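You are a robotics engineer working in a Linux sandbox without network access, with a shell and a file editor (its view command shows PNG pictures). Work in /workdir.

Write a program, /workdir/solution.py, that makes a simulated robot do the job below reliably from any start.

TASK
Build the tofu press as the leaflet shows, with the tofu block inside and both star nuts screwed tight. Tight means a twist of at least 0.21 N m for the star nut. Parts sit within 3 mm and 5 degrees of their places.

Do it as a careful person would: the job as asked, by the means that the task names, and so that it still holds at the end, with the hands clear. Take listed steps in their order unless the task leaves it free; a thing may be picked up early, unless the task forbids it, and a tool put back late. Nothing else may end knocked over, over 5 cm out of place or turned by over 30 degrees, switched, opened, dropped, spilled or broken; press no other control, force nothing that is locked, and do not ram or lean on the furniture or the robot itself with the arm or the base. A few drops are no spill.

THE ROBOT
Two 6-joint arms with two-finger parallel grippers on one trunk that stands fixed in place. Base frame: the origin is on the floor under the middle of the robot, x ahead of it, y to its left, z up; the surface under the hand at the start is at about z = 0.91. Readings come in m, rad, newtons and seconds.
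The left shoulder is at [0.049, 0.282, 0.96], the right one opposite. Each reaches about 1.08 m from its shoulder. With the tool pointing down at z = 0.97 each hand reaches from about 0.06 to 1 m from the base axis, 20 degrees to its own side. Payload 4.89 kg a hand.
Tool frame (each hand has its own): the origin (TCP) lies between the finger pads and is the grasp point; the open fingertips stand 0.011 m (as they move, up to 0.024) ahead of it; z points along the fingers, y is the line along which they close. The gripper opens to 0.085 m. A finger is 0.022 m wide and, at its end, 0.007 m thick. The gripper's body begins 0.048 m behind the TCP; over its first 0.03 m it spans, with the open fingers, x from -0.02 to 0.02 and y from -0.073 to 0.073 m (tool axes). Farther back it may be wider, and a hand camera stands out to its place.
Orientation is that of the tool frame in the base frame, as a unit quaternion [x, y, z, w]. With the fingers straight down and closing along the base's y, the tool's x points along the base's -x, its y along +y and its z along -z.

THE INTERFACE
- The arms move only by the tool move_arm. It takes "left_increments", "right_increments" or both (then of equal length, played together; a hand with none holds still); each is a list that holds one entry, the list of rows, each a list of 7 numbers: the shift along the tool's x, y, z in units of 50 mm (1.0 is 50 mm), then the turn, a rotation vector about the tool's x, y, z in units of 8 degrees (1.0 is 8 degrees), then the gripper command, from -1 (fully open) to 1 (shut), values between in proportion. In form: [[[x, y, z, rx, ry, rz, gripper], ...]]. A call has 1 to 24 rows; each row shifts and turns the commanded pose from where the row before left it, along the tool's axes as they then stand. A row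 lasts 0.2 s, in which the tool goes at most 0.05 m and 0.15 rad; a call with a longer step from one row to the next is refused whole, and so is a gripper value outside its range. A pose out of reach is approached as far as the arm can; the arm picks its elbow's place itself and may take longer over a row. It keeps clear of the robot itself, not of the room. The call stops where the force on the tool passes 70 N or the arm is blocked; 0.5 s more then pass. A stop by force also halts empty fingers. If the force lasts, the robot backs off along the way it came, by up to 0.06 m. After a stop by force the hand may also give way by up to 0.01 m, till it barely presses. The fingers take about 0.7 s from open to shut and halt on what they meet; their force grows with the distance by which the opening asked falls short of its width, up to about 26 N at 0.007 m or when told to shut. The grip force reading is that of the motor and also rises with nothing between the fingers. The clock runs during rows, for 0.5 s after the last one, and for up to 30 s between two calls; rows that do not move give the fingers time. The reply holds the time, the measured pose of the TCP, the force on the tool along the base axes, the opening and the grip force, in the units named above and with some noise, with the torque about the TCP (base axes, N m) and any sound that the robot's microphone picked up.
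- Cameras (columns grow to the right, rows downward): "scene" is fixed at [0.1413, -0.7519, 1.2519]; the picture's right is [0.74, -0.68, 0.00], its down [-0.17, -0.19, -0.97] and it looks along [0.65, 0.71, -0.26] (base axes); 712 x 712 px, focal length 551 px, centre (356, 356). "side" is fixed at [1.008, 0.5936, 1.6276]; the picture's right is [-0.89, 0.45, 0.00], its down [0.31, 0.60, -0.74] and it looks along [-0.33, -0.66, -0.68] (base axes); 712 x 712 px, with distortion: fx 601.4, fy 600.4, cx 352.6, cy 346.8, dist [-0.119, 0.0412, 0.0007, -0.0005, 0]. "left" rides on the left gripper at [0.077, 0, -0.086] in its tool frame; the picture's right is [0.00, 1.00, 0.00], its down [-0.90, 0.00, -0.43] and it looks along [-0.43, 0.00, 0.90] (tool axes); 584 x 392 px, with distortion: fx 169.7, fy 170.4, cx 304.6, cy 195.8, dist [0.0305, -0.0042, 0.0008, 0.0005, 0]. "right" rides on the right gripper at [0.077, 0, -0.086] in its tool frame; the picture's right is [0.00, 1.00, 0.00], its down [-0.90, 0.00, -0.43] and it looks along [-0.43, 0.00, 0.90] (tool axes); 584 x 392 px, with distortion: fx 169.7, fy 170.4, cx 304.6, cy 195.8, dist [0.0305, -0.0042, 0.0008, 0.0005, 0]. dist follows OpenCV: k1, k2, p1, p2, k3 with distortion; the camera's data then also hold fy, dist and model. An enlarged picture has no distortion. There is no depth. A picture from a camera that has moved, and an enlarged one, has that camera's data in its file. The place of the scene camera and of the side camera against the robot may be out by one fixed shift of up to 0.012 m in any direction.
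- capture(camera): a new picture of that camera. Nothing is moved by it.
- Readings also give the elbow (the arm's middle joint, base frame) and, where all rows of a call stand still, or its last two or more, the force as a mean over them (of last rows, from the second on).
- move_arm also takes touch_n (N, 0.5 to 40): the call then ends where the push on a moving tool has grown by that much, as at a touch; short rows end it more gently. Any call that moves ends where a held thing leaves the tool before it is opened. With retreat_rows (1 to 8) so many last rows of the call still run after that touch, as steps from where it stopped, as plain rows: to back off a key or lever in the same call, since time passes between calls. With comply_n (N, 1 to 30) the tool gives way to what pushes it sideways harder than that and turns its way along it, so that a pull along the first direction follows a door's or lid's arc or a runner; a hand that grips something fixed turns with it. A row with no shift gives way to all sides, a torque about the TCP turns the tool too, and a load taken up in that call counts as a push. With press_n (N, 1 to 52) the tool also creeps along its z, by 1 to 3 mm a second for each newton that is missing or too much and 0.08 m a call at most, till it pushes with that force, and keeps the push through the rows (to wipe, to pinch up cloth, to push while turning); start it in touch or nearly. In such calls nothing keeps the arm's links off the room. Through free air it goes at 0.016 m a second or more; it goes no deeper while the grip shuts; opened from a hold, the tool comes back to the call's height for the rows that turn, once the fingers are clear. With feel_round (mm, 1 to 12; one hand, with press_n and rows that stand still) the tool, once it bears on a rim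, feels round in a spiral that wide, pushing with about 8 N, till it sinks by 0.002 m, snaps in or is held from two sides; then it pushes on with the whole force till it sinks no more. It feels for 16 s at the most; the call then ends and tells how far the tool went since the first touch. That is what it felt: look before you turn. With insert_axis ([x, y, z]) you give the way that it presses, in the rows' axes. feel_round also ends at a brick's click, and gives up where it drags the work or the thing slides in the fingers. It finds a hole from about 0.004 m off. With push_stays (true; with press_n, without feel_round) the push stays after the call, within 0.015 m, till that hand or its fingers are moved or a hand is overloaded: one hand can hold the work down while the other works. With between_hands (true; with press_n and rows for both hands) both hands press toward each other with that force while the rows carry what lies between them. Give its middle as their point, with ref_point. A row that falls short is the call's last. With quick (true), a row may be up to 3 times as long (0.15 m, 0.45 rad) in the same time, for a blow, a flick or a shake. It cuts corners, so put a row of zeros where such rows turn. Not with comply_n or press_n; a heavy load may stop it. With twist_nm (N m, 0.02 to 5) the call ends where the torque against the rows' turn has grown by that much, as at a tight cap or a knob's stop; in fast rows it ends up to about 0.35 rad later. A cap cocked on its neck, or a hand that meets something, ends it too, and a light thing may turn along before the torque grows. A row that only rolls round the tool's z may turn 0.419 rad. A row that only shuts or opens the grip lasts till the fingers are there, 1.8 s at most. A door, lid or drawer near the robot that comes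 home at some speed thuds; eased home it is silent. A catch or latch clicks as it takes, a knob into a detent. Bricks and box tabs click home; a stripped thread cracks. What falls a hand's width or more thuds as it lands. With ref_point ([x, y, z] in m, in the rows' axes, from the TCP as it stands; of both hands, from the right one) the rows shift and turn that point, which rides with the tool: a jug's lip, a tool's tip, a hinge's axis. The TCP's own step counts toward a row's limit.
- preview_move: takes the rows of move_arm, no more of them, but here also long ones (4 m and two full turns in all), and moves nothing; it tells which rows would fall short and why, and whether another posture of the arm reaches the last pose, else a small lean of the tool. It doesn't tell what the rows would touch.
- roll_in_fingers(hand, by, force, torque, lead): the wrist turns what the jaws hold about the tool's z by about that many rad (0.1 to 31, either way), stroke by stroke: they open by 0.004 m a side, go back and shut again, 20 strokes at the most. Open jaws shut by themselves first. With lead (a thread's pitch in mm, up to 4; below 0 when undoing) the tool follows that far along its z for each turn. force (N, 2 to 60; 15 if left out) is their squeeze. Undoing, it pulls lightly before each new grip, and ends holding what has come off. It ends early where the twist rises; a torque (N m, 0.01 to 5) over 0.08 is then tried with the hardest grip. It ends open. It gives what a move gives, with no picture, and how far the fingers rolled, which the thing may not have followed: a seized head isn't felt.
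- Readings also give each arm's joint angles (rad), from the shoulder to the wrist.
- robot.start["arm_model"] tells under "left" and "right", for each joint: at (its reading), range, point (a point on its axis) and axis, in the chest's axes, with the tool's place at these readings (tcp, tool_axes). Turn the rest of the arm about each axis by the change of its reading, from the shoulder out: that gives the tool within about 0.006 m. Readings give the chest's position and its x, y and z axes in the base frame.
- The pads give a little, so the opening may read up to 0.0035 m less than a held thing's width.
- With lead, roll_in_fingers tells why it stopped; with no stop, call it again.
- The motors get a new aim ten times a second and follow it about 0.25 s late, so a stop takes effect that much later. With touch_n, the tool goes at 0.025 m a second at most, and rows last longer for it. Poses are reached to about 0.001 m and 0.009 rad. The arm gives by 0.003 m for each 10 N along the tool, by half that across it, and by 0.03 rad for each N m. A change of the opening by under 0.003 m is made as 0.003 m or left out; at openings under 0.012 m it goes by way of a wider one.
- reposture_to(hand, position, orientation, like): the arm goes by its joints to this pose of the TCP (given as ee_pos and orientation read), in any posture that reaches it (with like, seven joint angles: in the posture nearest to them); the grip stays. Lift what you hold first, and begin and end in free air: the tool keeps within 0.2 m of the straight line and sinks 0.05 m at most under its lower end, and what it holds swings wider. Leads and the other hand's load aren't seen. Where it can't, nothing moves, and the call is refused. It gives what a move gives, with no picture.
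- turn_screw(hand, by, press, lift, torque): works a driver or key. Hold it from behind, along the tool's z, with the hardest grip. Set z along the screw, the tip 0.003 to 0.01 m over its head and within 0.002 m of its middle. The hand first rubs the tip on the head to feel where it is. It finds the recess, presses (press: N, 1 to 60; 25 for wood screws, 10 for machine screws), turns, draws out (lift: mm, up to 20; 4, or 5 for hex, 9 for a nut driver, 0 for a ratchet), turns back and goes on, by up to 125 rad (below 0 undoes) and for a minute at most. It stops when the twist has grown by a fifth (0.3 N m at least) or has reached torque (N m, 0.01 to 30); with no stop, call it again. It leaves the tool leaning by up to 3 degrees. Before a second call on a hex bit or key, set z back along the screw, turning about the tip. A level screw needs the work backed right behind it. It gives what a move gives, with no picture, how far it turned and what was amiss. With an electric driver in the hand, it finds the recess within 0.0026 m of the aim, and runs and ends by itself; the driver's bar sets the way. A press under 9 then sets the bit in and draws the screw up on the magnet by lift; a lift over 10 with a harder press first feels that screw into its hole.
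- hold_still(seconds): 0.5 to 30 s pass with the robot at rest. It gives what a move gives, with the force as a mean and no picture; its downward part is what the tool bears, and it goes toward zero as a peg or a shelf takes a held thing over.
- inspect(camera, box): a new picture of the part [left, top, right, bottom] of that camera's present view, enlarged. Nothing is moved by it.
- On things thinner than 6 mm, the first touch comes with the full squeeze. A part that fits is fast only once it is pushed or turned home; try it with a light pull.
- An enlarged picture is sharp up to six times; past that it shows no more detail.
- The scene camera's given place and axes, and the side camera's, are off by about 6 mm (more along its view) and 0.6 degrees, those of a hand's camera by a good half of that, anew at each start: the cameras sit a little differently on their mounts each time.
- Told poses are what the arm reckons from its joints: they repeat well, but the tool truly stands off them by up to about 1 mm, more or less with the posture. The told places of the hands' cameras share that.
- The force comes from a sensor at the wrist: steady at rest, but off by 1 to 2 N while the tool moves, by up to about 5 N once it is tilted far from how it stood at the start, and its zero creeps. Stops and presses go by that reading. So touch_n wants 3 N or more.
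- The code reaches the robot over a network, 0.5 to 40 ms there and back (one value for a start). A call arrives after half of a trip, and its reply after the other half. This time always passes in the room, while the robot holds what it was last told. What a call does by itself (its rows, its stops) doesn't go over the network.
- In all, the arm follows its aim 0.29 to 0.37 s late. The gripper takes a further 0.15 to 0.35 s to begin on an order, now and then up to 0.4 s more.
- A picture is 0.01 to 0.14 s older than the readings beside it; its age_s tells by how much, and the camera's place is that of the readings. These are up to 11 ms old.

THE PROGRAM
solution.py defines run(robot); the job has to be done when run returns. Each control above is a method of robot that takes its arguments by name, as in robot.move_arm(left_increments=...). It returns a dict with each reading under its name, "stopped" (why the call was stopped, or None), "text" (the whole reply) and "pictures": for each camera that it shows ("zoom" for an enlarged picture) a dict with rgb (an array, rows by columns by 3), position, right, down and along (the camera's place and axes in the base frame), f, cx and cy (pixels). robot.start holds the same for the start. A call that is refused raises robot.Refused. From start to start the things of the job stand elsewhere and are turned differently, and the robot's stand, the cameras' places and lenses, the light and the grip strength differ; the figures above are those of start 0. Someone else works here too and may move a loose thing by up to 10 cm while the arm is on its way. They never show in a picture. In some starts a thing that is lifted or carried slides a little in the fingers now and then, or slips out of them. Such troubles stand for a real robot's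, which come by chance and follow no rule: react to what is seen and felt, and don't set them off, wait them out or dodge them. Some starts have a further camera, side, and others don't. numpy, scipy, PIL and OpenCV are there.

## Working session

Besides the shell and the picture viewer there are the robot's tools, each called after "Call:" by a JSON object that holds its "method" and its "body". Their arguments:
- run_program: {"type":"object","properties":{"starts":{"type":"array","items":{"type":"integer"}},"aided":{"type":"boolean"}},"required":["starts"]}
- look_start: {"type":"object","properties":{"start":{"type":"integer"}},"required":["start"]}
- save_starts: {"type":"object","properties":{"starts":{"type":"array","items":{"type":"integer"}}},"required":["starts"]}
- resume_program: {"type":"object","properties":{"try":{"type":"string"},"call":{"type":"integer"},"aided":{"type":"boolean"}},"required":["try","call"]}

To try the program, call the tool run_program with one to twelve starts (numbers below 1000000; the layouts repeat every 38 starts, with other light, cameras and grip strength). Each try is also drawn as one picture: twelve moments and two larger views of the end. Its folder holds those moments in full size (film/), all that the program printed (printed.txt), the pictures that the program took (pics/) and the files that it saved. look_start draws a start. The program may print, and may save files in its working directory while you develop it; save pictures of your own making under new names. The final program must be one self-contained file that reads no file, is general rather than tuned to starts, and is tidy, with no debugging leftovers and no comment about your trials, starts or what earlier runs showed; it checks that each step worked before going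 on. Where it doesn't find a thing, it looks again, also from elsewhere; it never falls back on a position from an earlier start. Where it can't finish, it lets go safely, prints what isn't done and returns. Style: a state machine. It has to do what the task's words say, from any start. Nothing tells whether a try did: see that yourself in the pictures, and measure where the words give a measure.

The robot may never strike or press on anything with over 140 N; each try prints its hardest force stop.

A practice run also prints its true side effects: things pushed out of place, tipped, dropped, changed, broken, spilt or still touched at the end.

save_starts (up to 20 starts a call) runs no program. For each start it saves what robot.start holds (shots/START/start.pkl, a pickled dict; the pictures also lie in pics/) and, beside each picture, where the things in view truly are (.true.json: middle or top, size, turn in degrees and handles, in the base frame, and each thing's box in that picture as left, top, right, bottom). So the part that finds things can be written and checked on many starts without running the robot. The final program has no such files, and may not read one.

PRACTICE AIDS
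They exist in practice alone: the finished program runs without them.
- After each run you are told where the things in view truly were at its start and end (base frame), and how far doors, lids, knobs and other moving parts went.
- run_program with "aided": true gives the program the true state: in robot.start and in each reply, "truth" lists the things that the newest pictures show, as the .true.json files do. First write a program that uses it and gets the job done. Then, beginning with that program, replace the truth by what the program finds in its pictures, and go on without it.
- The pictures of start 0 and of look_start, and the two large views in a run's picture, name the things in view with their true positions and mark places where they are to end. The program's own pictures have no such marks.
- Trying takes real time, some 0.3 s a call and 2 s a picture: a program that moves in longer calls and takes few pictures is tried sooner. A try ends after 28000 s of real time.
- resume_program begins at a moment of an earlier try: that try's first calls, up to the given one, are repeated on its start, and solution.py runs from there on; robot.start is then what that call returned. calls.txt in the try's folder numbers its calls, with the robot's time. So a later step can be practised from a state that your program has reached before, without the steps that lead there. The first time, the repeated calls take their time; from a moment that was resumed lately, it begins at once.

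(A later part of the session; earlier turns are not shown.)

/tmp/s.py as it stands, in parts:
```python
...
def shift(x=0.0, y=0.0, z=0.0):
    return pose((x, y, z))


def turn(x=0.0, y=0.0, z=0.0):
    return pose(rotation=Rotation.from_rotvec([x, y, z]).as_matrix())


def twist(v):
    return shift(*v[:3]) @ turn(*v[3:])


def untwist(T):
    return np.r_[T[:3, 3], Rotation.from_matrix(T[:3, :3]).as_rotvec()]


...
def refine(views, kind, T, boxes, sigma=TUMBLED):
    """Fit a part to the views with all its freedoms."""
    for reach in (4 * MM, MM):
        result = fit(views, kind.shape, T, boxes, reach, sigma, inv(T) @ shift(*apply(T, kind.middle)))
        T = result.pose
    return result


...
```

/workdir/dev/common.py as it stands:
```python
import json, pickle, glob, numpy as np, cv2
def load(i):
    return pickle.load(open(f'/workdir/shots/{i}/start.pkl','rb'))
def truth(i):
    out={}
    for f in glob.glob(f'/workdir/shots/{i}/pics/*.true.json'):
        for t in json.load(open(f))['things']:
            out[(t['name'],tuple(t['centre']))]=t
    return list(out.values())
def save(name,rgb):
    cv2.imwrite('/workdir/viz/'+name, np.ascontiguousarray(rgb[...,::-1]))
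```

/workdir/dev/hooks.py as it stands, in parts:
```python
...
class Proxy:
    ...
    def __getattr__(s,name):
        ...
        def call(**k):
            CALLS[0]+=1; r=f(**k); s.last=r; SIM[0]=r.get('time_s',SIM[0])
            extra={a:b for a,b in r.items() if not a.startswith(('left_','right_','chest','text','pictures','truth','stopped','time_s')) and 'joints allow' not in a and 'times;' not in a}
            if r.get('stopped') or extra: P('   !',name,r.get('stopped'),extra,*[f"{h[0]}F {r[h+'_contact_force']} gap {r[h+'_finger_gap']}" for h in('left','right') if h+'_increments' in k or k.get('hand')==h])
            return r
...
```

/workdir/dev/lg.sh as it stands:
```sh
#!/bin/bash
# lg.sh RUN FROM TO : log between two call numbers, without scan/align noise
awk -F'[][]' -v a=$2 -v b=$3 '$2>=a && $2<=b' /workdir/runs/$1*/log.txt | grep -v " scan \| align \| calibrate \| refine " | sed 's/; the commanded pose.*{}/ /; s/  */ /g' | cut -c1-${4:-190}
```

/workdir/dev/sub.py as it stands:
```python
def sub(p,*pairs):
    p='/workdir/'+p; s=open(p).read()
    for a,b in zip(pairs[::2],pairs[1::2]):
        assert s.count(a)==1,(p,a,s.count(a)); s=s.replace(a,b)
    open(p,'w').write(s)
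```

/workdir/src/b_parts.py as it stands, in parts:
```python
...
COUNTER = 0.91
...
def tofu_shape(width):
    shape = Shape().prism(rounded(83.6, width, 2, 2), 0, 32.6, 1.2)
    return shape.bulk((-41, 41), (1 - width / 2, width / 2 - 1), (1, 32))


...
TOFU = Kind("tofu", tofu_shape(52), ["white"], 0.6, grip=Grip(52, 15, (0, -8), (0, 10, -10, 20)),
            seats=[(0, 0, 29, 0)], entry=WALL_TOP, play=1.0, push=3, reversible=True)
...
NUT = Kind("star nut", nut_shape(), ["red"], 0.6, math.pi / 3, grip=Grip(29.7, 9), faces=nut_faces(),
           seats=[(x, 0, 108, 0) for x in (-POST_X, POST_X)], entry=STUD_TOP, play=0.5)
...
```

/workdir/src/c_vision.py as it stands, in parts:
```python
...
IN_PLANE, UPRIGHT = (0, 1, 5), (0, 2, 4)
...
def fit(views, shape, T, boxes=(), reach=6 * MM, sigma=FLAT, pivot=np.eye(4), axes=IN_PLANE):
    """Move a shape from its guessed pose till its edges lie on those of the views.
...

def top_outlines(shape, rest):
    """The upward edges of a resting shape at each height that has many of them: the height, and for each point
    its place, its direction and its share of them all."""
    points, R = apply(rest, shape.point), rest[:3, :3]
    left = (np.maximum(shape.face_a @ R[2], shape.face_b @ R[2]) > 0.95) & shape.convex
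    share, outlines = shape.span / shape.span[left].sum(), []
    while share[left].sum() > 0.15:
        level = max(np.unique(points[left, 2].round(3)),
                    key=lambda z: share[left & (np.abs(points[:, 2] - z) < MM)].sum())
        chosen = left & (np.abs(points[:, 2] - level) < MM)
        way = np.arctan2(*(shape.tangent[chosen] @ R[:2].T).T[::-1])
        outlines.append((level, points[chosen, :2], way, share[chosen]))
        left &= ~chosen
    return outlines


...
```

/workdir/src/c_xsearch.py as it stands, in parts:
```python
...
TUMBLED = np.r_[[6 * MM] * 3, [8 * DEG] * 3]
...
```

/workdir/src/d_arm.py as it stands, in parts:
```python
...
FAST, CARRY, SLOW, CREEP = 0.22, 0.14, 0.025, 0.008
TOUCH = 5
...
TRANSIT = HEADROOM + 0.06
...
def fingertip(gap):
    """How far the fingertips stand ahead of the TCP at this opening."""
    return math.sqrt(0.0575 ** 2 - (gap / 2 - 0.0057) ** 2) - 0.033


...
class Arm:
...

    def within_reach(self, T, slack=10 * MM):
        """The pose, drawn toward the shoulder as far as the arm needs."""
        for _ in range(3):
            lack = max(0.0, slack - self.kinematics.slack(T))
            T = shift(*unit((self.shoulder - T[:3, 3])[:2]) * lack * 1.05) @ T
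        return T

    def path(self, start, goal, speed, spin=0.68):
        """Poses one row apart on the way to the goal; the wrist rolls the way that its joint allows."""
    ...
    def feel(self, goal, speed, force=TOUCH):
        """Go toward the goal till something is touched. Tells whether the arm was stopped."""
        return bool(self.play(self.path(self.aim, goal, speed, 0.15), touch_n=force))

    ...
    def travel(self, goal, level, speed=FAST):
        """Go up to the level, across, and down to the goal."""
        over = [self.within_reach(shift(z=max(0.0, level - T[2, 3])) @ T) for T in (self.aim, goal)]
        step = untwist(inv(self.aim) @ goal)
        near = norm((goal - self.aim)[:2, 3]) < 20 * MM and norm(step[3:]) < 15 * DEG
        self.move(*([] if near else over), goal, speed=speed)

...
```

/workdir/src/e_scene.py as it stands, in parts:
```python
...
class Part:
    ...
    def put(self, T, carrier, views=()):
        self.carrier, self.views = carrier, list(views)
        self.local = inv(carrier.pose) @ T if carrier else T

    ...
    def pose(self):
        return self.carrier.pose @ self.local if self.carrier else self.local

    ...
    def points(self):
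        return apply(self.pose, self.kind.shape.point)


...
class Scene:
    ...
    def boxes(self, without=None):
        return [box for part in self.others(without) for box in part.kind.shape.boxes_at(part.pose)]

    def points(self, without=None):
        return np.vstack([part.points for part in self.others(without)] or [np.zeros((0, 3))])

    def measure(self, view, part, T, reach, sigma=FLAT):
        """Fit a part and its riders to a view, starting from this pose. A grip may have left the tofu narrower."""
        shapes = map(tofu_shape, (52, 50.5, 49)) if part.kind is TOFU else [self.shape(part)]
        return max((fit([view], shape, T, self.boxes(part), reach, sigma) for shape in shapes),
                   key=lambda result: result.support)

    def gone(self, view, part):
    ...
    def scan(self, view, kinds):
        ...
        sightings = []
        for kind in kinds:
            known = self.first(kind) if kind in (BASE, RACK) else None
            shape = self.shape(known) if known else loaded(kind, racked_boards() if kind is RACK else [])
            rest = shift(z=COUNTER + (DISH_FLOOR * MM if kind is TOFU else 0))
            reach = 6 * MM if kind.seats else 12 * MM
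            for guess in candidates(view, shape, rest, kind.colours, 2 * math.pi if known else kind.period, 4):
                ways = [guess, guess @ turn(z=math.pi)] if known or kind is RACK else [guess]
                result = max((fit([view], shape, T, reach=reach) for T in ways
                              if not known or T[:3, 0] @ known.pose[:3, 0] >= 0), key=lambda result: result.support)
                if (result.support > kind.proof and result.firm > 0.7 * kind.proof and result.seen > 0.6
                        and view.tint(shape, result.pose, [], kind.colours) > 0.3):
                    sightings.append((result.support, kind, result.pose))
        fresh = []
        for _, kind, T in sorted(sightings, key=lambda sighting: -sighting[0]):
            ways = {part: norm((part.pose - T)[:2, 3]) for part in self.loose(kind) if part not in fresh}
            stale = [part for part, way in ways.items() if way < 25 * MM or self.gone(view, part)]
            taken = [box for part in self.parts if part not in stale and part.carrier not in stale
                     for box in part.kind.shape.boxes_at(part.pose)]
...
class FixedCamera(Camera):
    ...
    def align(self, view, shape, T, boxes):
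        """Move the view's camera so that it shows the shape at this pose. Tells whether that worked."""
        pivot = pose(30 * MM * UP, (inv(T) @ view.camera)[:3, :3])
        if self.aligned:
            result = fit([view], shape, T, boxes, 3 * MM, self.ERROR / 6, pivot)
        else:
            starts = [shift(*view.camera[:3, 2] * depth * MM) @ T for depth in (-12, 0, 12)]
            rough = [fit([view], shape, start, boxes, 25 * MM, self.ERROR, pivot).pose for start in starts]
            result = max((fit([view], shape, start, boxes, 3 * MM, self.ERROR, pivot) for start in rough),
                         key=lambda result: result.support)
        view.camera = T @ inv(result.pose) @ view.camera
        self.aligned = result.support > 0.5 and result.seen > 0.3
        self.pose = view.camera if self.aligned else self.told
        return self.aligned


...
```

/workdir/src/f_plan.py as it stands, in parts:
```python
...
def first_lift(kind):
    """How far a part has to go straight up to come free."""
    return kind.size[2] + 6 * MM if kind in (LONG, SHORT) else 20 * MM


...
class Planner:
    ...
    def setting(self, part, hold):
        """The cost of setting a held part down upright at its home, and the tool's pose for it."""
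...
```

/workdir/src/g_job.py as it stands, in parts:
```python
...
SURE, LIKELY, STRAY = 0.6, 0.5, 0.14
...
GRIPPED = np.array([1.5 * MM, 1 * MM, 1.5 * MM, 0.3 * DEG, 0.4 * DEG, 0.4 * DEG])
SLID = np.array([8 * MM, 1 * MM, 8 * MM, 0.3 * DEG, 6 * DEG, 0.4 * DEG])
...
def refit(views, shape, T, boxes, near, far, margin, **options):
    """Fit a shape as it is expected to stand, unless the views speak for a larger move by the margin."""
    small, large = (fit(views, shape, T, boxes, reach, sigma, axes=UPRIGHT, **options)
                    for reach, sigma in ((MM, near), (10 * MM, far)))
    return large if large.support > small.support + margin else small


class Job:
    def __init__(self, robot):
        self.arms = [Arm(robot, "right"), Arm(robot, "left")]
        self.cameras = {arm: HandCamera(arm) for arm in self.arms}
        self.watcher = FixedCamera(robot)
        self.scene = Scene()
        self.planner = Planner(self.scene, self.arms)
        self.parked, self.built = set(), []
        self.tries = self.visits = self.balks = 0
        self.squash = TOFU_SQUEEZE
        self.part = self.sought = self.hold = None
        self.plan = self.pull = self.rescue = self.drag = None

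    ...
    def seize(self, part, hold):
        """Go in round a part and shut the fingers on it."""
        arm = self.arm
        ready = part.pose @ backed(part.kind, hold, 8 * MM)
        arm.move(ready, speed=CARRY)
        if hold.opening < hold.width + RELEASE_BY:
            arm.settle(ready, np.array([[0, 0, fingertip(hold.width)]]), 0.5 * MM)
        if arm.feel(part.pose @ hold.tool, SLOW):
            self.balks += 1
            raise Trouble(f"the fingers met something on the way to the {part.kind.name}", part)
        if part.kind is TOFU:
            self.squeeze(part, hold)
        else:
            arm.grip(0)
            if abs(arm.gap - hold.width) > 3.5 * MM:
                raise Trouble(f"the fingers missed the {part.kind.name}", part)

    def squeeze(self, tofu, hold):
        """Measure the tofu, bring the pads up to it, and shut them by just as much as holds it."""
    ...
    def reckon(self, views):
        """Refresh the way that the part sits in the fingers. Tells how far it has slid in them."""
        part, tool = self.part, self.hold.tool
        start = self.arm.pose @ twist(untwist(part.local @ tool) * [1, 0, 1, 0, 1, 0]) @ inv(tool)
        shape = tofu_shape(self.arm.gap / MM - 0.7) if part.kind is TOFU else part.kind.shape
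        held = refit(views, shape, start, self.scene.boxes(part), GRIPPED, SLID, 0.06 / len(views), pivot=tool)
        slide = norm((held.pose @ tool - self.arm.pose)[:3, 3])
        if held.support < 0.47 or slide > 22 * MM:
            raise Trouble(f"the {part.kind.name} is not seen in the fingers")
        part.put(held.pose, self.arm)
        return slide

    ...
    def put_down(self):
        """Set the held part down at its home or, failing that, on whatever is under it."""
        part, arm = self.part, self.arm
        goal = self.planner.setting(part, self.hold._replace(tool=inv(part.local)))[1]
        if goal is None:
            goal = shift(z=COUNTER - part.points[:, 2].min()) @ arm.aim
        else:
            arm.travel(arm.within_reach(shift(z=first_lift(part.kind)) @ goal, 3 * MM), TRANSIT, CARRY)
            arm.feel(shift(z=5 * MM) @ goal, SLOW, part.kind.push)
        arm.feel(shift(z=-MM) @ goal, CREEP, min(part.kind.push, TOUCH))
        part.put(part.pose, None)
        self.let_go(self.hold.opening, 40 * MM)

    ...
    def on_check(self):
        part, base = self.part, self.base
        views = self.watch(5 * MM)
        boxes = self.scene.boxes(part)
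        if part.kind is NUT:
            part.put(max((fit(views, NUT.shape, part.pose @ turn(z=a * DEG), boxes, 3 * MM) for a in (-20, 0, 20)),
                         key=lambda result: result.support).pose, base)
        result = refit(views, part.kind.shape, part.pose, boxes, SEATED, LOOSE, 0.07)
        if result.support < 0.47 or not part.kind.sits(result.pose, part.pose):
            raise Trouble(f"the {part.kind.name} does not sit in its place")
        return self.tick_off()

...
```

```bash
cd /workdir; grep -n "70 N\|passe\|force on the tool" runs/050_start99/log.txt | cut -c1-250; grep "refine" runs/050_start99/log.txt | cut -c1-150; cat dev/show.py
```

```text
256:[151]    ! move_arm stopped in row 13 (left hand): the force on the tool changed by as much as was asked; the commanded pose now lies on the row's line, as far along as the tool got {} lF [0.6, -0.7, -0.3] gap 0.05
342:[195]    ! move_arm stopped in row 14 (right hand): the force on the tool changed by as much as was asked; the commanded pose now lies on the row's line, as far along as the tool got {} rF [-1.5, -4.4, 3.1] gap 0.05
504:[275]    ! move_arm stopped in row 1 (left hand): the force on the tool passed its limit at 70 N (the readings are from after the stop); the commanded pose is now the measured one {'stops so far': '1, the hardest at 70 N'} lF [-0.1, 0.2, 1.3] gap
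508:[276]    ! move_arm None {'stops so far': '1, the hardest at 70 N'} lF [-0.6, 0.2, 1.4] gap 0.006
510:[277]    ! move_arm None {'stops so far': '1, the hardest at 70 N'} lF [-0.1, 0.0, -0.1] gap 0.006
512:[278]    ! move_arm None {'stops so far': '1, the hardest at 70 N'} lF [-0.1, 0.0, 0.5] gap 0.0852
519:[280]    ! move_arm None {'stops so far': '1, the hardest at 70 N'} lF [-0.2, 0.4, 0.8] gap 0.0852
528:[282]    ! move_arm None {'stops so far': '1, the hardest at 70 N'} lF [0.1, 0.1, 0.2] gap 0.0852
542:[284]    ! move_arm None {'stops so far': '1, the hardest at 70 N'} lF [-0.4, 0.2, 0.6] gap 0.0852
543:[285]    ! move_arm None {'stops so far': '1, the hardest at 70 N'} rF [0.1, 2.2, -0.6] gap 0.0216
548:[287]    ! move_arm None {'stops so far': '1, the hardest at 70 N'} rF [0.3, 1.7, -0.4] gap 0.0216
550:[288]    ! move_arm None {'stops so far': '1, the hardest at 70 N'} rF [0.2, 1.6, -1.0] gap 0.0216
552:[289]    ! move_arm None {'stops so far': '1, the hardest at 70 N'} rF [-0.2, -0.2, 0.0] gap 0.0852
559:[291]    ! move_arm None {'stops so far': '1, the hardest at 70 N'} rF [-0.1, -0.1, -0.8] gap 0.0852
571:[293]    ! move_arm None {'stops so far': '1, the hardest at 70 N'} rF [0.1, -0.6, 0.1] gap 0.0852
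589:[295]    ! move_arm None {'stops so far': '1, the hardest at 70 N'} rF [0.2, -0.1, -0.5] gap 0.0852
590:[296]    ! move_arm None {'stops so far': '1, the hardest at 70 N'} lF [-0.1, 0.5, 0.6] gap 0.0216
591:[297]    ! move_arm None {'stops so far': '1, the hardest at 70 N'} lF [-0.4, 0.5, -0.1] gap 0.0216
594:[299]    ! move_arm None {'stops so far': '1, the hardest at 70 N'} lF [-0.2, 0.7, 0.3] gap 0.0216
595:[300]    ! move_arm None {'stops so far': '1, the hardest at 70 N'} lF [-0.2, 0.5, 0.1] gap 0.0216
597:[301]    ! move_arm None {'stops so far': '1, the hardest at 70 N'} lF [-0.3, 0.6, 0.3] gap 0.0088
599:[302]    ! move_arm None {'stops so far': '1, the hardest at 70 N'} lF [-0.5, 0.1, 0.0] gap 0.0088
600:[303]    ! move_arm None {'stops so far': '1, the hardest at 70 N'} lF [0.0, 0.2, -0.5] gap 0.0088
602:[304]    ! move_arm None {'stops so far': '1, the hardest at 70 N'} lF [0.1, -0.5, -0.7] gap 0.0088
603:[305]    ! move_arm None {'stops so far': '1, the hardest at 70 N'} lF [0.2, -1.3, -0.2] gap 0.0088
604:[306]    ! move_arm None {'stops so far': '1, the hardest at 70 N'} rF [-0.2, -4.7, 2.3] gap 0.0672
605:[307]    ! move_arm None {'stops so far': '1, the hardest at 70 N'} rF [-0.4, -4.5, 2.0] gap 0.0672
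607:[310]    ! move_arm None {'stops so far': '1, the hardest at 70 N'} rF [0.1, -4.7, 2.4] gap 0.0672
608:[311]    ! move_arm None {'stops so far': '1, the hardest at 70 N'} rF [-0.1, -4.9, 2.1] gap 0.0672
610:[312]    ! move_arm None {'stops so far': '1, the hardest at 70 N'} rF [-0.7, -5.2, 2.7] gap 0.0548
612:[313]    ! move_arm None {'stops so far': '1, the hardest at 70 N'} lF [0.3, -1.3, -0.2] gap 0.0212
614:[314]    ! move_arm None {'stops so far': '1, the hardest at 70 N'} lF [0.6, -1.0, -1.0] gap 0.0212
615:[315]    ! move_arm None {'stops so far': '1, the hardest at 70 N'} lF [-0.1, -0.9, -0.5] gap 0.0208
616:[316]    ! move_arm None {'stops so far': '1, the hardest at 70 N'} lF [-0.2, -0.2, 0.7] gap 0.0208
618:[317]    ! move_arm None {'stops so far': '1, the hardest at 70 N'} rF [0.1, 0.0, 0.0] gap 0.0548
619:[318]    ! move_arm None {'stops so far': '1, the hardest at 70 N'} rF [-0.4, 0.0, -0.5] gap 0.0548
620:[319]    ! move_arm None {'stops so far': '1, the hardest at 70 N'} rF [-0.3, 0.1, -0.2] gap 0.0548
622:[320]    ! move_arm None {'stops so far': '1, the hardest at 70 N'} rF [-0.3, 0.1, 1.9] gap 0.0548
624:[321]    ! move_arm None {'stops so far': '1, the hardest at 70 N'} rF [0.0, -0.7, -0.6] gap 0.0676
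626:[322]    ! move_arm None {'stops so far': '1, the hardest at 70 N'} rF [-0.4, 0.0, -0.6] gap 0.0676
628:[323]    ! move_arm None {'stops so far': '1, the hardest at 70 N'} rF [-0.1, 0.3, -0.3] gap 0.0852
636:[325]    ! move_arm None {'stops so far': '1, the hardest at 70 N'} rF [0.6, 0.0, -0.7] gap 0.0852
643:[327]    ! move_arm None {'stops so far': '1, the hardest at 70 N'} rF [-0.1, -0.4, -1.0] gap 0.0852
656:[329]    ! move_arm None {'stops so far': '1, the hardest at 70 N'} rF [0.1, -0.4, 0.3] gap 0.0672
658:[331]    ! move_arm None {'stops so far': '1, the hardest at 70 N'} rF [-0.1, 0.3, 0.2] gap 0.0672
659:[332]    ! move_arm None {'stops so far': '1, the hardest at 70 N'} rF [-0.4, -0.1, 0.3] gap 0.0672
661:[333]    ! move_arm None {'stops so far': '1, the hardest at 70 N'} rF [0.0, 0.1, 0.1] gap 0.0548
663:[334]    ! move_arm None {'stops so far': '1, the hardest at 70 N'} rF [-0.6, -0.2, -1.0] gap 0.0548
664:[335]    ! move_arm None {'stops so far': '1, the hardest at 70 N'} rF [-0.1, -0.2, -0.8] gap 0.0548
666:[336]    ! move_arm None {'stops so far': '1, the hardest at 70 N'} rF [0.2, -0.3, -0.7] gap 0.0548
679:[339]    ! move_arm None {'stops so far': '1, the hardest at 70 N'} rF [0.3, 0.2, -0.6] gap 0.0548
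680:[340]    ! move_arm None {'stops so far': '1, the hardest at 70 N'} rF [-0.2, -0.2, -0.3] gap 0.0548
687:[343]    ! move_arm None {'stops so far': '1, the hardest at 70 N'} rF [0.3, -0.3, -0.7] gap 0.0548
688:[344]    ! move_arm None {'stops so far': '1, the hardest at 70 N'} rF [0.4, -0.2, -1.1] gap 0.0548
690:[345]    ! move_arm None {'stops so far': '1, the hardest at 70 N'} rF [0.5, -0.4, -0.6] gap 0.0548
697:[348]    ! move_arm None {'stops so far': '1, the hardest at 70 N'} rF [0.3, 0.2, -0.7] gap 0.0616
699:[349]    ! move_arm None {'stops so far': '1, the hardest at 70 N'} rF [-0.1, 0.1, -0.8] gap 0.0616
710:[352]    ! move_arm None {'stops so far': '1, the hardest at 70 N'} rF [0.5, 0.4, -0.1] gap 0.0644
714:[354]    ! move_arm None {'stops so far': '1, the hardest at 70 N'} rF [0.1, -0.1, -0.2] gap 0.0644
715:[355]    ! move_arm None {'stops so far': '1, the hardest at 70 N'} rF [0.1, 0.0, 0.2] gap 0.0644
717:[357]    ! move_arm None {'stops so far': '1, the hardest at 70 N'} rF [0.2, -0.2, -0.2] gap 0.0528
719:[358]    ! move_arm None {'stops so far': '1, the hardest at 70 N'} rF [0.3, -0.2, 1.3] gap 0.0476
721:[359]    ! move_arm None {'stops so far': '1, the hardest at 70 N'} rF [-0.5, -0.2, -1.9] gap 0.0472
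725:[361]    ! move_arm None {'stops so far': '1, the hardest at 70 N'} rF [0.2, 0.2, -2.4] gap 0.0472
727:[362]    ! move_arm None {'stops so far': '1, the hardest at 70 N'} rF [-0.3, -0.1, -1.9] gap 0.0472
735:[365]    ! move_arm None {'stops so far': '1, the hardest at 70 N'} rF [-0.6, -0.1, -1.8] gap 0.0472
736:[366]    ! move_arm None {'stops so far': '1, the hardest at 70 N'} rF [0.0, 0.0, -1.9] gap 0.0472
744:[369]    ! move_arm None {'stops so far': '1, the hardest at 70 N'} rF [0.3, -0.6, -2.0] gap 0.0472
751:[372]    ! move_arm None {'stops so far': '1, the hardest at 70 N'} rF [0.3, -0.4, 0.1] gap 0.0584
753:[373]    ! move_arm None {'stops so far': '1, the hardest at 70 N'} rF [-0.1, 0.0, -0.8] gap 0.0584
765:[376]    ! move_arm None {'stops so far': '1, the hardest at 70 N'} rF [0.1, -0.4, -0.7] gap 0.0344
767:[378]    ! move_arm None {'stops so far': '1, the hardest at 70 N'} rF [0.2, 0.3, -0.4] gap 0.0344
768:[379]    ! move_arm None {'stops so far': '1, the hardest at 70 N'} rF [0.2, -0.3, -0.2] gap 0.0344
770:[380]    ! move_arm None {'stops so far': '1, the hardest at 70 N'} rF [0.1, -0.1, 0.1] gap 0.022
772:[381]    ! move_arm None {'stops so far': '1, the hardest at 70 N'} rF [0.0, 0.0, -1.0] gap 0.022
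773:[382]    ! move_arm None {'stops so far': '1, the hardest at 70 N'} rF [-0.1, -0.1, -0.7] gap 0.022
775:[383]    ! move_arm None {'stops so far': '1, the hardest at 70 N'} rF [-0.5, -0.3, -0.8] gap 0.022
784:[386]    ! move_arm None {'stops so far': '1, the hardest at 70 N'} rF [-0.5, -0.3, -1.0] gap 0.022
785:[387]    ! move_arm None {'stops so far': '1, the hardest at 70 N'} rF [-0.4, -0.2, -0.5] gap 0.022
793:[390]    ! move_arm None {'stops so far': '1, the hardest at 70 N'} rF [0.1, -0.1, 0.1] gap 0.022
800:[393]    ! move_arm None {'stops so far': '1, the hardest at 70 N'} rF [-0.3, -0.1, -0.1] gap 0.028
802:[394]    ! move_arm None {'stops so far': '1, the hardest at 70 N'} rF [0.1, -0.2, -0.3] gap 0.028
814:[397]    ! move_arm None {'stops so far': '1, the hardest at 70 N'} rF [0.0, 0.6, -0.6] gap 0.038
816:[399]    ! move_arm None {'stops so far': '1, the hardest at 70 N'} rF [-0.1, 0.0, -0.5] gap 0.038
817:[400]    ! move_arm None {'stops so far': '1, the hardest at 70 N'} rF [-0.1, -0.1, -0.5] gap 0.038
819:[401]    ! move_arm None {'stops so far': '1, the hardest at 70 N'} rF [0.0, 0.3, -0.3] gap 0.026
821:[402]    ! move_arm None {'stops so far': '1, the hardest at 70 N'} rF [0.0, 0.1, -1.3] gap 0.026
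822:[403]    ! move_arm None {'stops so far': '1, the hardest at 70 N'} rF [-0.4, -0.2, -1.0] gap 0.026
824:[404]    ! move_arm None {'stops so far': '1, the hardest at 70 N'} rF [-0.1, 0.1, -0.7] gap 0.03
825:[405]    ! move_arm None {'stops so far': '1, the hardest at 70 N'} rF [0.0, 0.0, -0.3] gap 0.03
826:[406]    ! move_arm None {'stops so far': '1, the hardest at 70 N'} rF [0.3, 0.5, -0.9] gap 0.0
829:[407]    ! move_arm None {'stops so far': '1, the hardest at 70 N'} rF [-0.8, -0.1, -0.4] gap 0.0
836:[410]    ! move_arm None {'stops so far': '1, the hardest at 70 N'} rF [-0.3, 0.2, -0.7] gap 0.006
838:[411]    ! move_arm None {'stops so far': '1, the hardest at 70 N'} rF [-0.2, -0.1, -0.7] gap 0.006
840:[412]    ! move_arm None {'stops so far': '1, the hardest at 70 N'} rF [-0.5, -0.2, 0.5] gap 0.0852
846:[414]    ! move_arm None {'stops so far': '1, the hardest at 70 N'} rF [0.0, 0.0, -0.1] gap 0.0852
854:[416]    ! move_arm None {'stops so far': '1, the hardest at 70 N'} rF [-0.3, 0.0, -0.3] gap 0.0852
855:[417]    ! move_arm None {'stops so far': '1, the hardest at 70 N'} lF [-0.9, 0.3, 0.9] gap 0.0852
867:[419]    ! move_arm None {'stops so far': '1, the hardest at 70 N'} lF [-0.2, 0.1, 0.9] gap 0.0384
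868:[420]    ! move_arm None {'stops so far': '1, the hardest at 70 N'} lF [0.0, 0.3, 1.0] gap 0.0384
870:[422]    ! move_arm None {'stops so far': '1, the hardest at 70 N'} lF [-0.3, 0.2, 0.6] gap 0.0384
871:[423]    ! move_arm None {'stops so far': '1, the hardest at 70 N'} lF [-0.2, 0.1, 0.4] gap 0.0384
873:[424]    ! move_arm None {'stops so far': '1, the hardest at 70 N'} lF [-0.7, 0.7, 2.1] gap 0.026
875:[425]    ! move_arm None {'stops so far': '1, the hardest at 70 N'} lF [-0.7, 0.4, -0.7] gap 0.026
876:[426]    ! move_arm None {'stops so far': '1, the hardest at 70 N'} lF [-0.1, 0.5, -0.5] gap 0.026
878:[427]    ! move_arm None {'stops so far': '1, the hardest at 70 N'} lF [-0.3, 0.6, -0.3] gap 0.026
892:[430]    ! move_arm None {'stops so far': '1, the hardest at 70 N'} lF [-0.6, 0.3, 0.4] gap 0.026
893:[431]    ! move_arm None {'stops so far': '1, the hardest at 70 N'} lF [-0.5, 0.6, 0.5] gap 0.026
901:[434]    ! move_arm None {'stops so far': '1, the hardest at 70 N'} lF [-1.3, 0.5, 0.5] gap 0.026
908:[437]    ! move_arm None {'stops so far': '1, the hardest at 70 N'} lF [-1.1, 0.5, -0.1] gap 0.032
910:[438]    ! move_arm None {'stops so far': '1, the hardest at 70 N'} lF [-0.6, 0.4, -0.3] gap 0.032
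920:[441]    ! move_arm None {'stops so far': '1, the hardest at 70 N'} lF [-0.5, 0.0, 0.4] gap 0.032
921:[442]    ! move_arm None {'stops so far': '1, the hardest at 70 N'} lF [-0.4, 0.1, 0.0] gap 0.032
[133]      v47+48+49+50 refine short board r0 sup 0.62 firm 0.61 seen 1.00 d [ 0.02  1.26 -0.02  0.89 -0.09  0.86] 
[143]      v51+52 refine short board r0 sup 0.25 firm 0.18 seen 0.93 d [-0.88  1.21  1.42 -0.45  2.62 -3.09] 
[176]      v59+60+61+62 refine short board r0 sup 0.52 firm 0.50 seen 0.99 d [-0.46  0.96  1.68 -2.41 -0.3   0.36] 
[187]      v63+64 refine short board r0 sup 0.40 firm 0.39 seen 0.94 d [-0.93 -0.52 -0.23 -1.33  0.03  0.11] 
[207]      v65+66+67+68 refine short board r0 sup 0.75 firm 0.74 seen 0.99 d [-0.16  0.88 -0.32 -0.28 -0.34  0.47] 
[220]      v69+70 refine short board r0 sup 0.58 firm 0.56 seen 0.91 d [ 0.77 -0.52 -0.09 -0.92 -0.08 -0.72] 
[272]      v84+85+86+87 refine drain grid r0 sup 0.63 firm 0.64 seen 0.99 d [-0.2  -0.55  1.6  -2.18  0.75 -0.14] 
[286]      v88+89+90+91 refine drain grid r0 sup 0.55 firm 0.54 seen 0.99 d [ 0.18 -0.12  0.3  -0.74 -0.19  0.2 ] 
[298]      v92+93+94+95 refine drain grid r0 sup 0.70 firm 0.69 seen 1.00 d [-0.03 -0.07 -0.02  0.02  0.21  0.04] 
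[309]      v96+97 refine drain grid r0 sup 0.76 firm 0.78 seen 0.96 d [ 0.36 -0.79 -0.51 -1.16 -0.58 -0.1 ] 
"""show.py RUN n n n ... : draws the last fit of each thing on those views."""
import sys,glob,pickle; sys.path[:0]=['/workdir/src','/workdir/dev']
from c_vision import *
from common import save
np.set_printoptions(suppress=True,linewidth=220,precision=2)
U=np.r_[[MM]*3,[DEG]*3]
def views(run): return pickle.load(open(glob.glob(f'/workdir/runs/{run}*/views.pkl')[0],'rb'))
def mk(v):
    pic=dict(v['pic'],rgb=cv2.imdecode(v['pic']['png'],1)); return View(pic,v['fits'][-1]['camera'] if v['fits'] else v['camera'],v['blinds']),pic['rgb']
def shape_of(f):
    s=Shape(); s.samples=f['samples'].astype(float); s.boxes=f['own']; return s
def draw(view,rgb,items,k=1.5):
    im=cv2.resize(rgb,None,fx=k,fy=k,interpolation=cv2.INTER_CUBIC)
    for shape,T,boxes in items:
        tr=Trace([view],shape,T,boxes,1*MM)
        if not len(tr.weight): continue
        w=tr.match(np.zeros(len(tr.weight)),.35*MM)[1]
        for q,s in zip((view.project(tr.points)+.5)*k-.5,w): cv2.circle(im,(int(q[0]*16),int(q[1]*16)),12,(0,255,0) if s>.4 else (255,0,255),-1,cv2.LINE_AA,4)
    return im
def sheet(ims,cols):
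    H=max(i.shape[0] for i in ims); rows=[]
    for k in range(0,len(ims),cols): rows.append(np.hstack([np.pad(i,((0,H-i.shape[0]),(0,4),(0,0))) for i in ims[k:k+cols]]))
    W=max(r.shape[1] for r in rows); return np.vstack([np.pad(r,((0,4),(0,W-r.shape[1]),(0,0))) for r in rows])
if __name__=='__main__':
    V=views(sys.argv[1]); ims=[]; ns=sys.argv[2:]; k=1 if len(ns)>4 else 1.5
    for n in ns:
        v=V[int(n)]; view,rgb=mk(v); best={}
        for f in v['fits']:
            key=(f['name'],tuple(np.round(f['result'][0][:2,3]/.025)))
            if f['caller']=='scan' and f['result'][1]<.47: continue
            if key not in best or f['result'][1]>best[key]['result'][1]: best[key]=f
        im=draw(view,rgb,[(shape_of(f),f['result'][0],f['boxes']) for f in best.values()],k)
        cv2.putText(im,n,(4,16),0,.6,(255,255,0),2); ims.append(im)
    save('m.png',sheet(ims,3 if len(ns)>4 else 2))
```

```bash
cd /workdir; sed -i "s/'truth','stopped','time_s'))/'truth','stopped','time_s','stops so','taken'))/" dev/hooks.py; python dev/show.py 050_start99 50 51 52 63 64 87; dev/lg.sh 050_start99 262 300 170 | grep -v "^\[[0-9]*\] v.* search\|move_arm None"
```

```text
[262] grip 6.0 gap 0.006 0.1
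[263] == FIND step 4 right sim 793.7 real 2161 cpu 307
[270] search drain grid worth 0.70 at [0.655, 0.042, 0.984] tilt 1 truth drain grid [ 1.06 -1.8 -0.15] 0
[270] == PLAN step 4 left sim 822.5 real 2227 cpu 344
[270] plan drain grid left cost 3.1 tool [-0. -0. 23.71] tilt 0 seat [ 0. 0. 20.]
[270] == FETCH step 4 left sim 822.5 real 2227 cpu 344
[272] v87 locate drain grid r1 sup 0.71 firm 0.69 seen 0.97 d [ 0.61 -0.05 -0.31 0.55 -0.09 -0.3 ] 
[274] feel False short [-0.04 0.12 -0.24] F [-0.2 0.2 0.6] M [-0.02 -0.04 0.01]
[275] ! move_arm stopped in row 1 (left hand): the force on the tool passed its limit at 70 N (the readings are from after the stop); the commanded pose is now the measur
[275] grip 0.0 gap 0.0 19.9
[275] PRINT fetch: the fingers missed the drain grid
[275] == RECOVER step 4 left sim 854.7 real 2253 cpu 345
[276] grip 6.0 gap 0.006 0.1
[277] == FIND step 4 left sim 858.6 real 2258 cpu 345
[283] search drain grid worth 0.64 at [0.654, -0.04, 0.936] tilt 78 truth drain grid [-0.57 5.71 1.42] 90
[283] == PLAN step 4 left sim 879.7 real 2343 cpu 381
[283] rescue 22.0 right w9 tip[-42, 19, 4] z[0.0, -1.0, 0.0] c11.3 left w55 tip[0, 0, 3] z[0.0, -0.0, -1.0] c9.0
[283] == RESCUE step 4 left sim 879.7 real 2352 cpu 386
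[286] v91 locate drain grid r1 sup 0.56 firm 0.15 seen 1.00 d [ 0.48 0.11 0.64 0.9 -0.1 -0.03] 
[286] PRINT rescue: the drain grid is not where it was
[286] == RECOVER step 4 right sim 917.5 real 2373 cpu 386
[287] grip 21.0 gap 0.0216 0.0
[288] == FIND step 4 right sim 920.9 real 2376 cpu 386
[294] search drain grid worth 0.75 at [0.652, -0.033, 0.938] tilt 90 truth drain grid [ 0.58 -1.25 -0.68] 90
[294] == PLAN step 4 right sim 941.8 real 2436 cpu 423
[294] rescue 26.2 left w9 tip[-46, -11, 5] z[0.26, 0.97, -0.0] c17.0 right w55 tip[0, 0, 3] z[0.0, 0.0, -1.0] c8.3
[294] == RESCUE step 4 right sim 941.8 real 2440 cpu 427
[298] v95 locate drain grid r1 sup 0.59 firm 0.52 seen 1.00 d [ 0.08 -0.14 -0.02 0.01 0.19 -0.4 ] 
[300] feel False short [-0.3 -0.16 0.15] F [-0.2 0.5 0.1] M [-0.03 -0.04 -0.01]
```

View /workdir/viz/m.png

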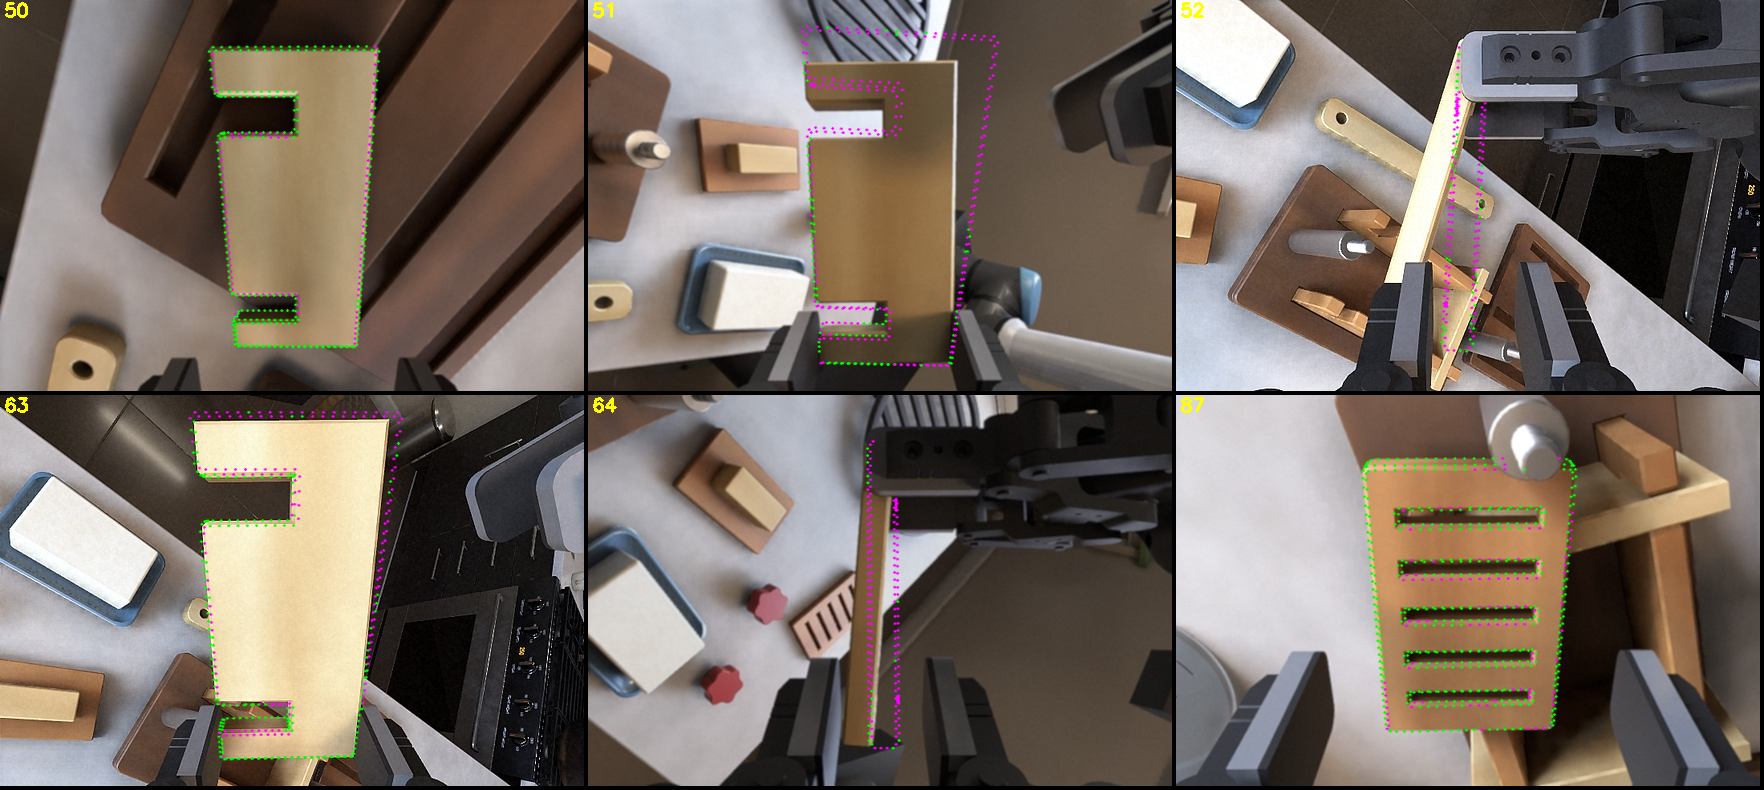

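```bash
cd /workdir; dev/lg.sh 050_start92 94 125 150 | grep -v "^\[[0-9]*\] v.* search\|move_arm None"; dev/lg.sh 050_start98 104 120 170 | grep -v "^\[[0-9]*\] v.* search\|move_arm None"; grep -n "def refine" -A22 src/c_xsearch.py; grep -n TUMBLED src/*.py
```

```text
[94] ! move_arm stopped in row 5 (left hand): the held thing left the tool lF [0.1, 0.3, 1.2] gap 0.0
[94] PRINT carry: stopped in row 5 (left hand): the held thing left the tool; the commanded pose is now the measured one
[94] == RECOVER step 1 left sim 386.4 real 1441 cpu 227
[95] grip 6.0 gap 0.006 0.1
[96] == FIND step 1 left sim 389.8 real 1445 cpu 227
[102] search long board worth 0.61 at [0.819, 0.194, 0.943] tilt 1 truth long mould board [ 0.65 1.34 -0.07] 0
[102] == PLAN step 1 left sim 421.8 real 1646 cpu 273
[102] plan long board left cost 0.2 tool [ 8.38 -0. 55.02] tilt 20 seat [ 0. 34. 14.]
[102] == FETCH step 1 left sim 421.8 real 1646 cpu 273
[105] v37 locate rack r12 sup 0.62 firm 0.61 seen 0.85 d [ 0.33 0.14 0. -0. -0. -0. ] 
[105] v37 locate long board r3 sup 0.62 firm 0.62 seen 1.00 d [-0.19 0.43 0. -0. 0. 0.17] 
[107] feel False short [ 0.04 0.46 -1.02] F [0.5 0.4 1.9] M [-0.17 0.12 0.01]
[108] grip 0.0 gap 0.01 31.7
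[110] == CARRY step 1 left sim 462.6 real 1673 cpu 273
[113] v38 watch base r10 sup 0.69 firm 0.61 seen 0.63 d [-7.45 -0.35 -0.27 0.05 0. -0.24] 
[113] v38+39 reckon long board r1 sup 0.31 firm 0.25 seen 0.85 d [ 0.16 -0.59 0.45 -0.15 -0.15 -0.07] 
[113] v38+39 reckon long board r10 sup 0.38 firm 0.37 seen 0.83 d [ 3.06 -0.74 -1.74 -0.15 -5.7 0.14] 
[113] PRINT carry: the long board is not seen in the fingers
[113] == RECOVER step 1 left sim 466.9 real 1686 cpu 275
[114] == CARRY step 1 left sim 469.6 real 1689 cpu 275
[117] v40 watch base r10 sup 0.67 firm 0.61 seen 0.66 d [-0.51 -0.04 -0.23 0.06 -0. 0.04] 
[117] v40+41 reckon long board r1 sup 0.32 firm 0.29 seen 0.84 d [ 0.58 -0.61 0.3 -0.18 -0.13 -0.11] 
[117] v40+41 reckon long board r10 sup 0.42 firm 0.43 seen 0.85 d [ 3.33 -0.9 -6.11 -0.21 -4.86 0.09] 
[117] PRINT carry: the long board is not seen in the fingers
[117] == RECOVER step 1 left sim 470.5 real 1696 cpu 277
[118] == SET_DOWN step 1 left sim 473.2 real 1699 cpu 277
[120] ! move_arm stopped in row 14 (left hand): the force on the tool changed by as much as was asked lF [0.4, 0.8, 3.9] gap 0.01
[120] feel True short [ 1.42 -0.47 9.4 ] F [0.4 0.8 3.9] M [-0.09 -0.11 -0.03]
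[121] ! move_arm stopped in row 5 (left hand): the force on the tool changed by as much as was asked lF [0.9, 0.0, 2.8] gap 0.01
[121] feel True short [ 0.72 -0.47 15.2 ] F [0.9 0. 2.8] M [-0.07 0. -0.02]
[122] grip 22.0 gap 0.022 0.0
[123] == FIND step 1 left sim 485.6 real 1714 cpu 277
[104] == HAND_OVER step 2 left sim 250.1 real 724 cpu 83
[111] feel False short [0.31 0.54 0.62] F [ 1.3 -0.9 0.6] M [-0.04 0.12 0.1 ]
[112] grip 0.0 gap 0.0099 36.5
[113] grip 62.0 gap 0.062 0.0
[115] PRINT hand_over: the arm fell short
[115] == RECOVER step 2 right sim 270.8 real 764 cpu 84
[116] grip 62.0 gap 0.062 0.0
11:def refine(views, kind, T, boxes, sigma=TUMBLED):
12-    """Fit a part to the views with all its freedoms."""
13-    for reach in (4 * MM, MM):
14-        result = fit(views, kind.shape, T, boxes, reach, sigma, inv(T) @ shift(*apply(T, kind.middle)))
15-        T = result.pose
16-    return result
17-
18-
19-def visible_edges(shape, eye):
20-    """Short segments along the edges that a shape shows to an eye in its own frame, and their weights."""
21-    index, weight = shape.edges_from(eye)
22-    half = shape.tangent[index] * shape.span[index, None] / 2
23-    return np.stack([shape.point[index] - half, shape.point[index] + half], 1), weight
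24-
25-
26-class Relief:
27-    """How high some boxes stand over each spot of the counter."""
28-
29-    CELL = 2 * MM
30-
31-    def __init__(self, boxes):
32-        self.map = np.full(np.ceil(np.ptp(WORKSPACE, axis=0) / self.CELL).astype(int), COUNTER)
33-        for T, half in boxes:
src/c_xsearch.py:8:TUMBLED = np.r_[[6 * MM] * 3, [8 * DEG] * 3]
src/c_xsearch.py:11:def refine(views, kind, T, boxes, sigma=TUMBLED):
src/g_job.py:499:        seen = refine(views, part.kind, part.pose, giver.boxes + taker.boxes, TUMBLED / 2)
```

```bash
cd /workdir; grep -n "key=lambda result: result.support" src/*.py | cut -c1-60; python - <<'E'
import sys,re; sys.path.insert(0,'dev')
from sub import sub
sub('src/c_vision.py','''def top_outlines(shape, rest):''','''def best_of(fits):
    return max(fits, key=lambda result: result.support)


def top_outlines(shape, rest):''')
sub('src/e_scene.py',
'''        return max((fit([view], shape, T, self.boxes(part), reach, sigma) for shape in shapes),
                   key=lambda result: result.support)
''','''        return best_of(fit([view], shape, T, self.boxes(part), reach, sigma) for shape in shapes)
''',
'''                result = max((fit([view], shape, T, reach=reach) for T in ways
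                              if not known or T[:3, 0] @ known.pose[:3, 0] >= 0), key=lambda result: result.support)
''','''                result = best_of(fit([view], shape, T, reach=reach) for T in ways
                                 if not known or T[:3, 0] @ known.pose[:3, 0] >= 0)
''',
'''            result = max((fit([view], shape, start, boxes, 3 * MM, self.ERROR, pivot) for start in rough),
                         key=lambda result: result.support)
''','''            result = best_of(fit([view], shape, start, boxes, 3 * MM, self.ERROR, pivot) for start in rough)
''')
sub('src/g_job.py',
'''            part.put(max((fit(views, NUT.shape, part.pose @ turn(z=a * DEG), boxes, 3 * MM) for a in (-20, 0, 20)),
                         key=lambda result: result.support).pose, base)
''','''            turned = (part.pose @ turn(z=angle * DEG) for angle in (-20, 0, 20))
            part.put(best_of(fit(views, NUT.shape, T, boxes, 3 * MM) for T in turned).pose, base)
''',
'''        part, tool = self.part, self.hold.tool
        start = self.arm.pose @ twist(untwist(part.local @ tool) * [1, 0, 1, 0, 1, 0]) @ inv(tool)
        shape = tofu_shape(self.arm.gap / MM - 0.7) if part.kind is TOFU else part.kind.shape
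        held = refit(views, shape, start, self.scene.boxes(part), GRIPPED, SLID, 0.06 / len(views), pivot=tool)
''','''        part, tool, boxes = self.part, self.hold.tool, self.scene.boxes(self.part)
        start = self.arm.pose @ twist(untwist(part.local @ tool) * [1, 0, 1, 0, 1, 0]) @ inv(tool)
        shape = tofu_shape(self.arm.gap / MM - 0.7) if part.kind is TOFU else part.kind.shape
        held = refit(views, shape, start, boxes, GRIPPED, SLID, 0.06 / len(views), pivot=tool)
        if held.support < LIKELY:
            swung = best_of(fit(views, shape, T, boxes, 8 * MM, SLID, tool, UPRIGHT) for T in self.arm.swings(start))
            held = swung if swung.support > held.support + 0.1 else held
''',
'''        seen = refine(views, part.kind, part.pose, giver.boxes + taker.boxes, TUMBLED / 2)
''','''        boxes = giver.boxes + taker.boxes
        seen = best_of(refine(views, part.kind, T, boxes, TUMBLED / 2) for T in giver.swings(part.pose))
''',
'''        """Set the held part down at its home or, failing that, on whatever is under it."""
        part, arm = self.part, self.arm
        goal = self.planner.setting(part, self.hold._replace(tool=inv(part.local)))[1]
        if goal is None:
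            goal = shift(z=COUNTER - part.points[:, 2].min()) @ arm.aim
        else:
            arm.travel(arm.within_reach(shift(z=first_lift(part.kind)) @ goal, 3 * MM), TRANSIT, CARRY)
            arm.feel(shift(z=5 * MM) @ goal, SLOW, part.kind.push)
        arm.feel(shift(z=-MM) @ goal, CREEP, min(part.kind.push, TOUCH))
''','''        """Set the held part down at its home or, failing that, where it was seized."""
        part, arm, force = self.part, self.arm, min(self.part.kind.push, TOUCH)
        home = self.planner.setting(part, self.hold._replace(tool=inv(part.local)))[1]
        over = shift(z=first_lift(part.kind)) @ (self.seized if home is None else home)
        arm.travel(arm.within_reach(over, 3 * MM), TRANSIT, CARRY)
        goal = shift(z=COUNTER - part.points[:, 2].min()) @ arm.aim if home is None else home
        arm.feel(shift(z=5 * MM) @ goal, SLOW, force)
        arm.feel(shift(z=-MM) @ goal, CREEP, force)
''',
'''        if part.kind is TOFU:
            self.squeeze(part, hold)
''','''        self.seized = arm.aim
        if part.kind is TOFU:
            self.squeeze(part, hold)
''',
'self.part = self.sought = self.hold = None','self.part = self.sought = self.hold = self.seized = None')
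sub('src/d_arm.py','''    def within_reach(self, T''','''    def swings(self, T):
        """The poses that a held part may have come to from this one by swinging between the pads."""
        pads = self.pose @ shift(z=fingertip(self.gap) - 7 * MM)
        return [pads @ turn(y=angle * DEG) @ inv(pads) @ T for angle in range(-24, 25, 4)]

    def within_reach(self, T''')
E
cat dev/ld.py
```

```text
src/e_scene.py:93:                   key=lambda result: resu
src/e_scene.py:111:                              if not know
src/e_scene.py:189:                         key=lambda resul
src/g_job.py:397:                         key=lambda result:
"""Load a saved state offline."""
import sys,glob; sys.path[:0]=['/workdir/src','/workdir/dev']
import hooks
from hooks import *
from common import load as load_start, save
hooks.LOG[0]=sys.stdout
class R:
    Refused=KeyError
def state(run,call):
    d=glob.glob(f'/workdir/runs/{run}*')[0]; r=R(); r.start=load_start(int(d.split('start')[1])%38)
    job,st=restore(f'{d}/states/{call}.pkl',r); JOB[0]=job; r.last={}; return job
```

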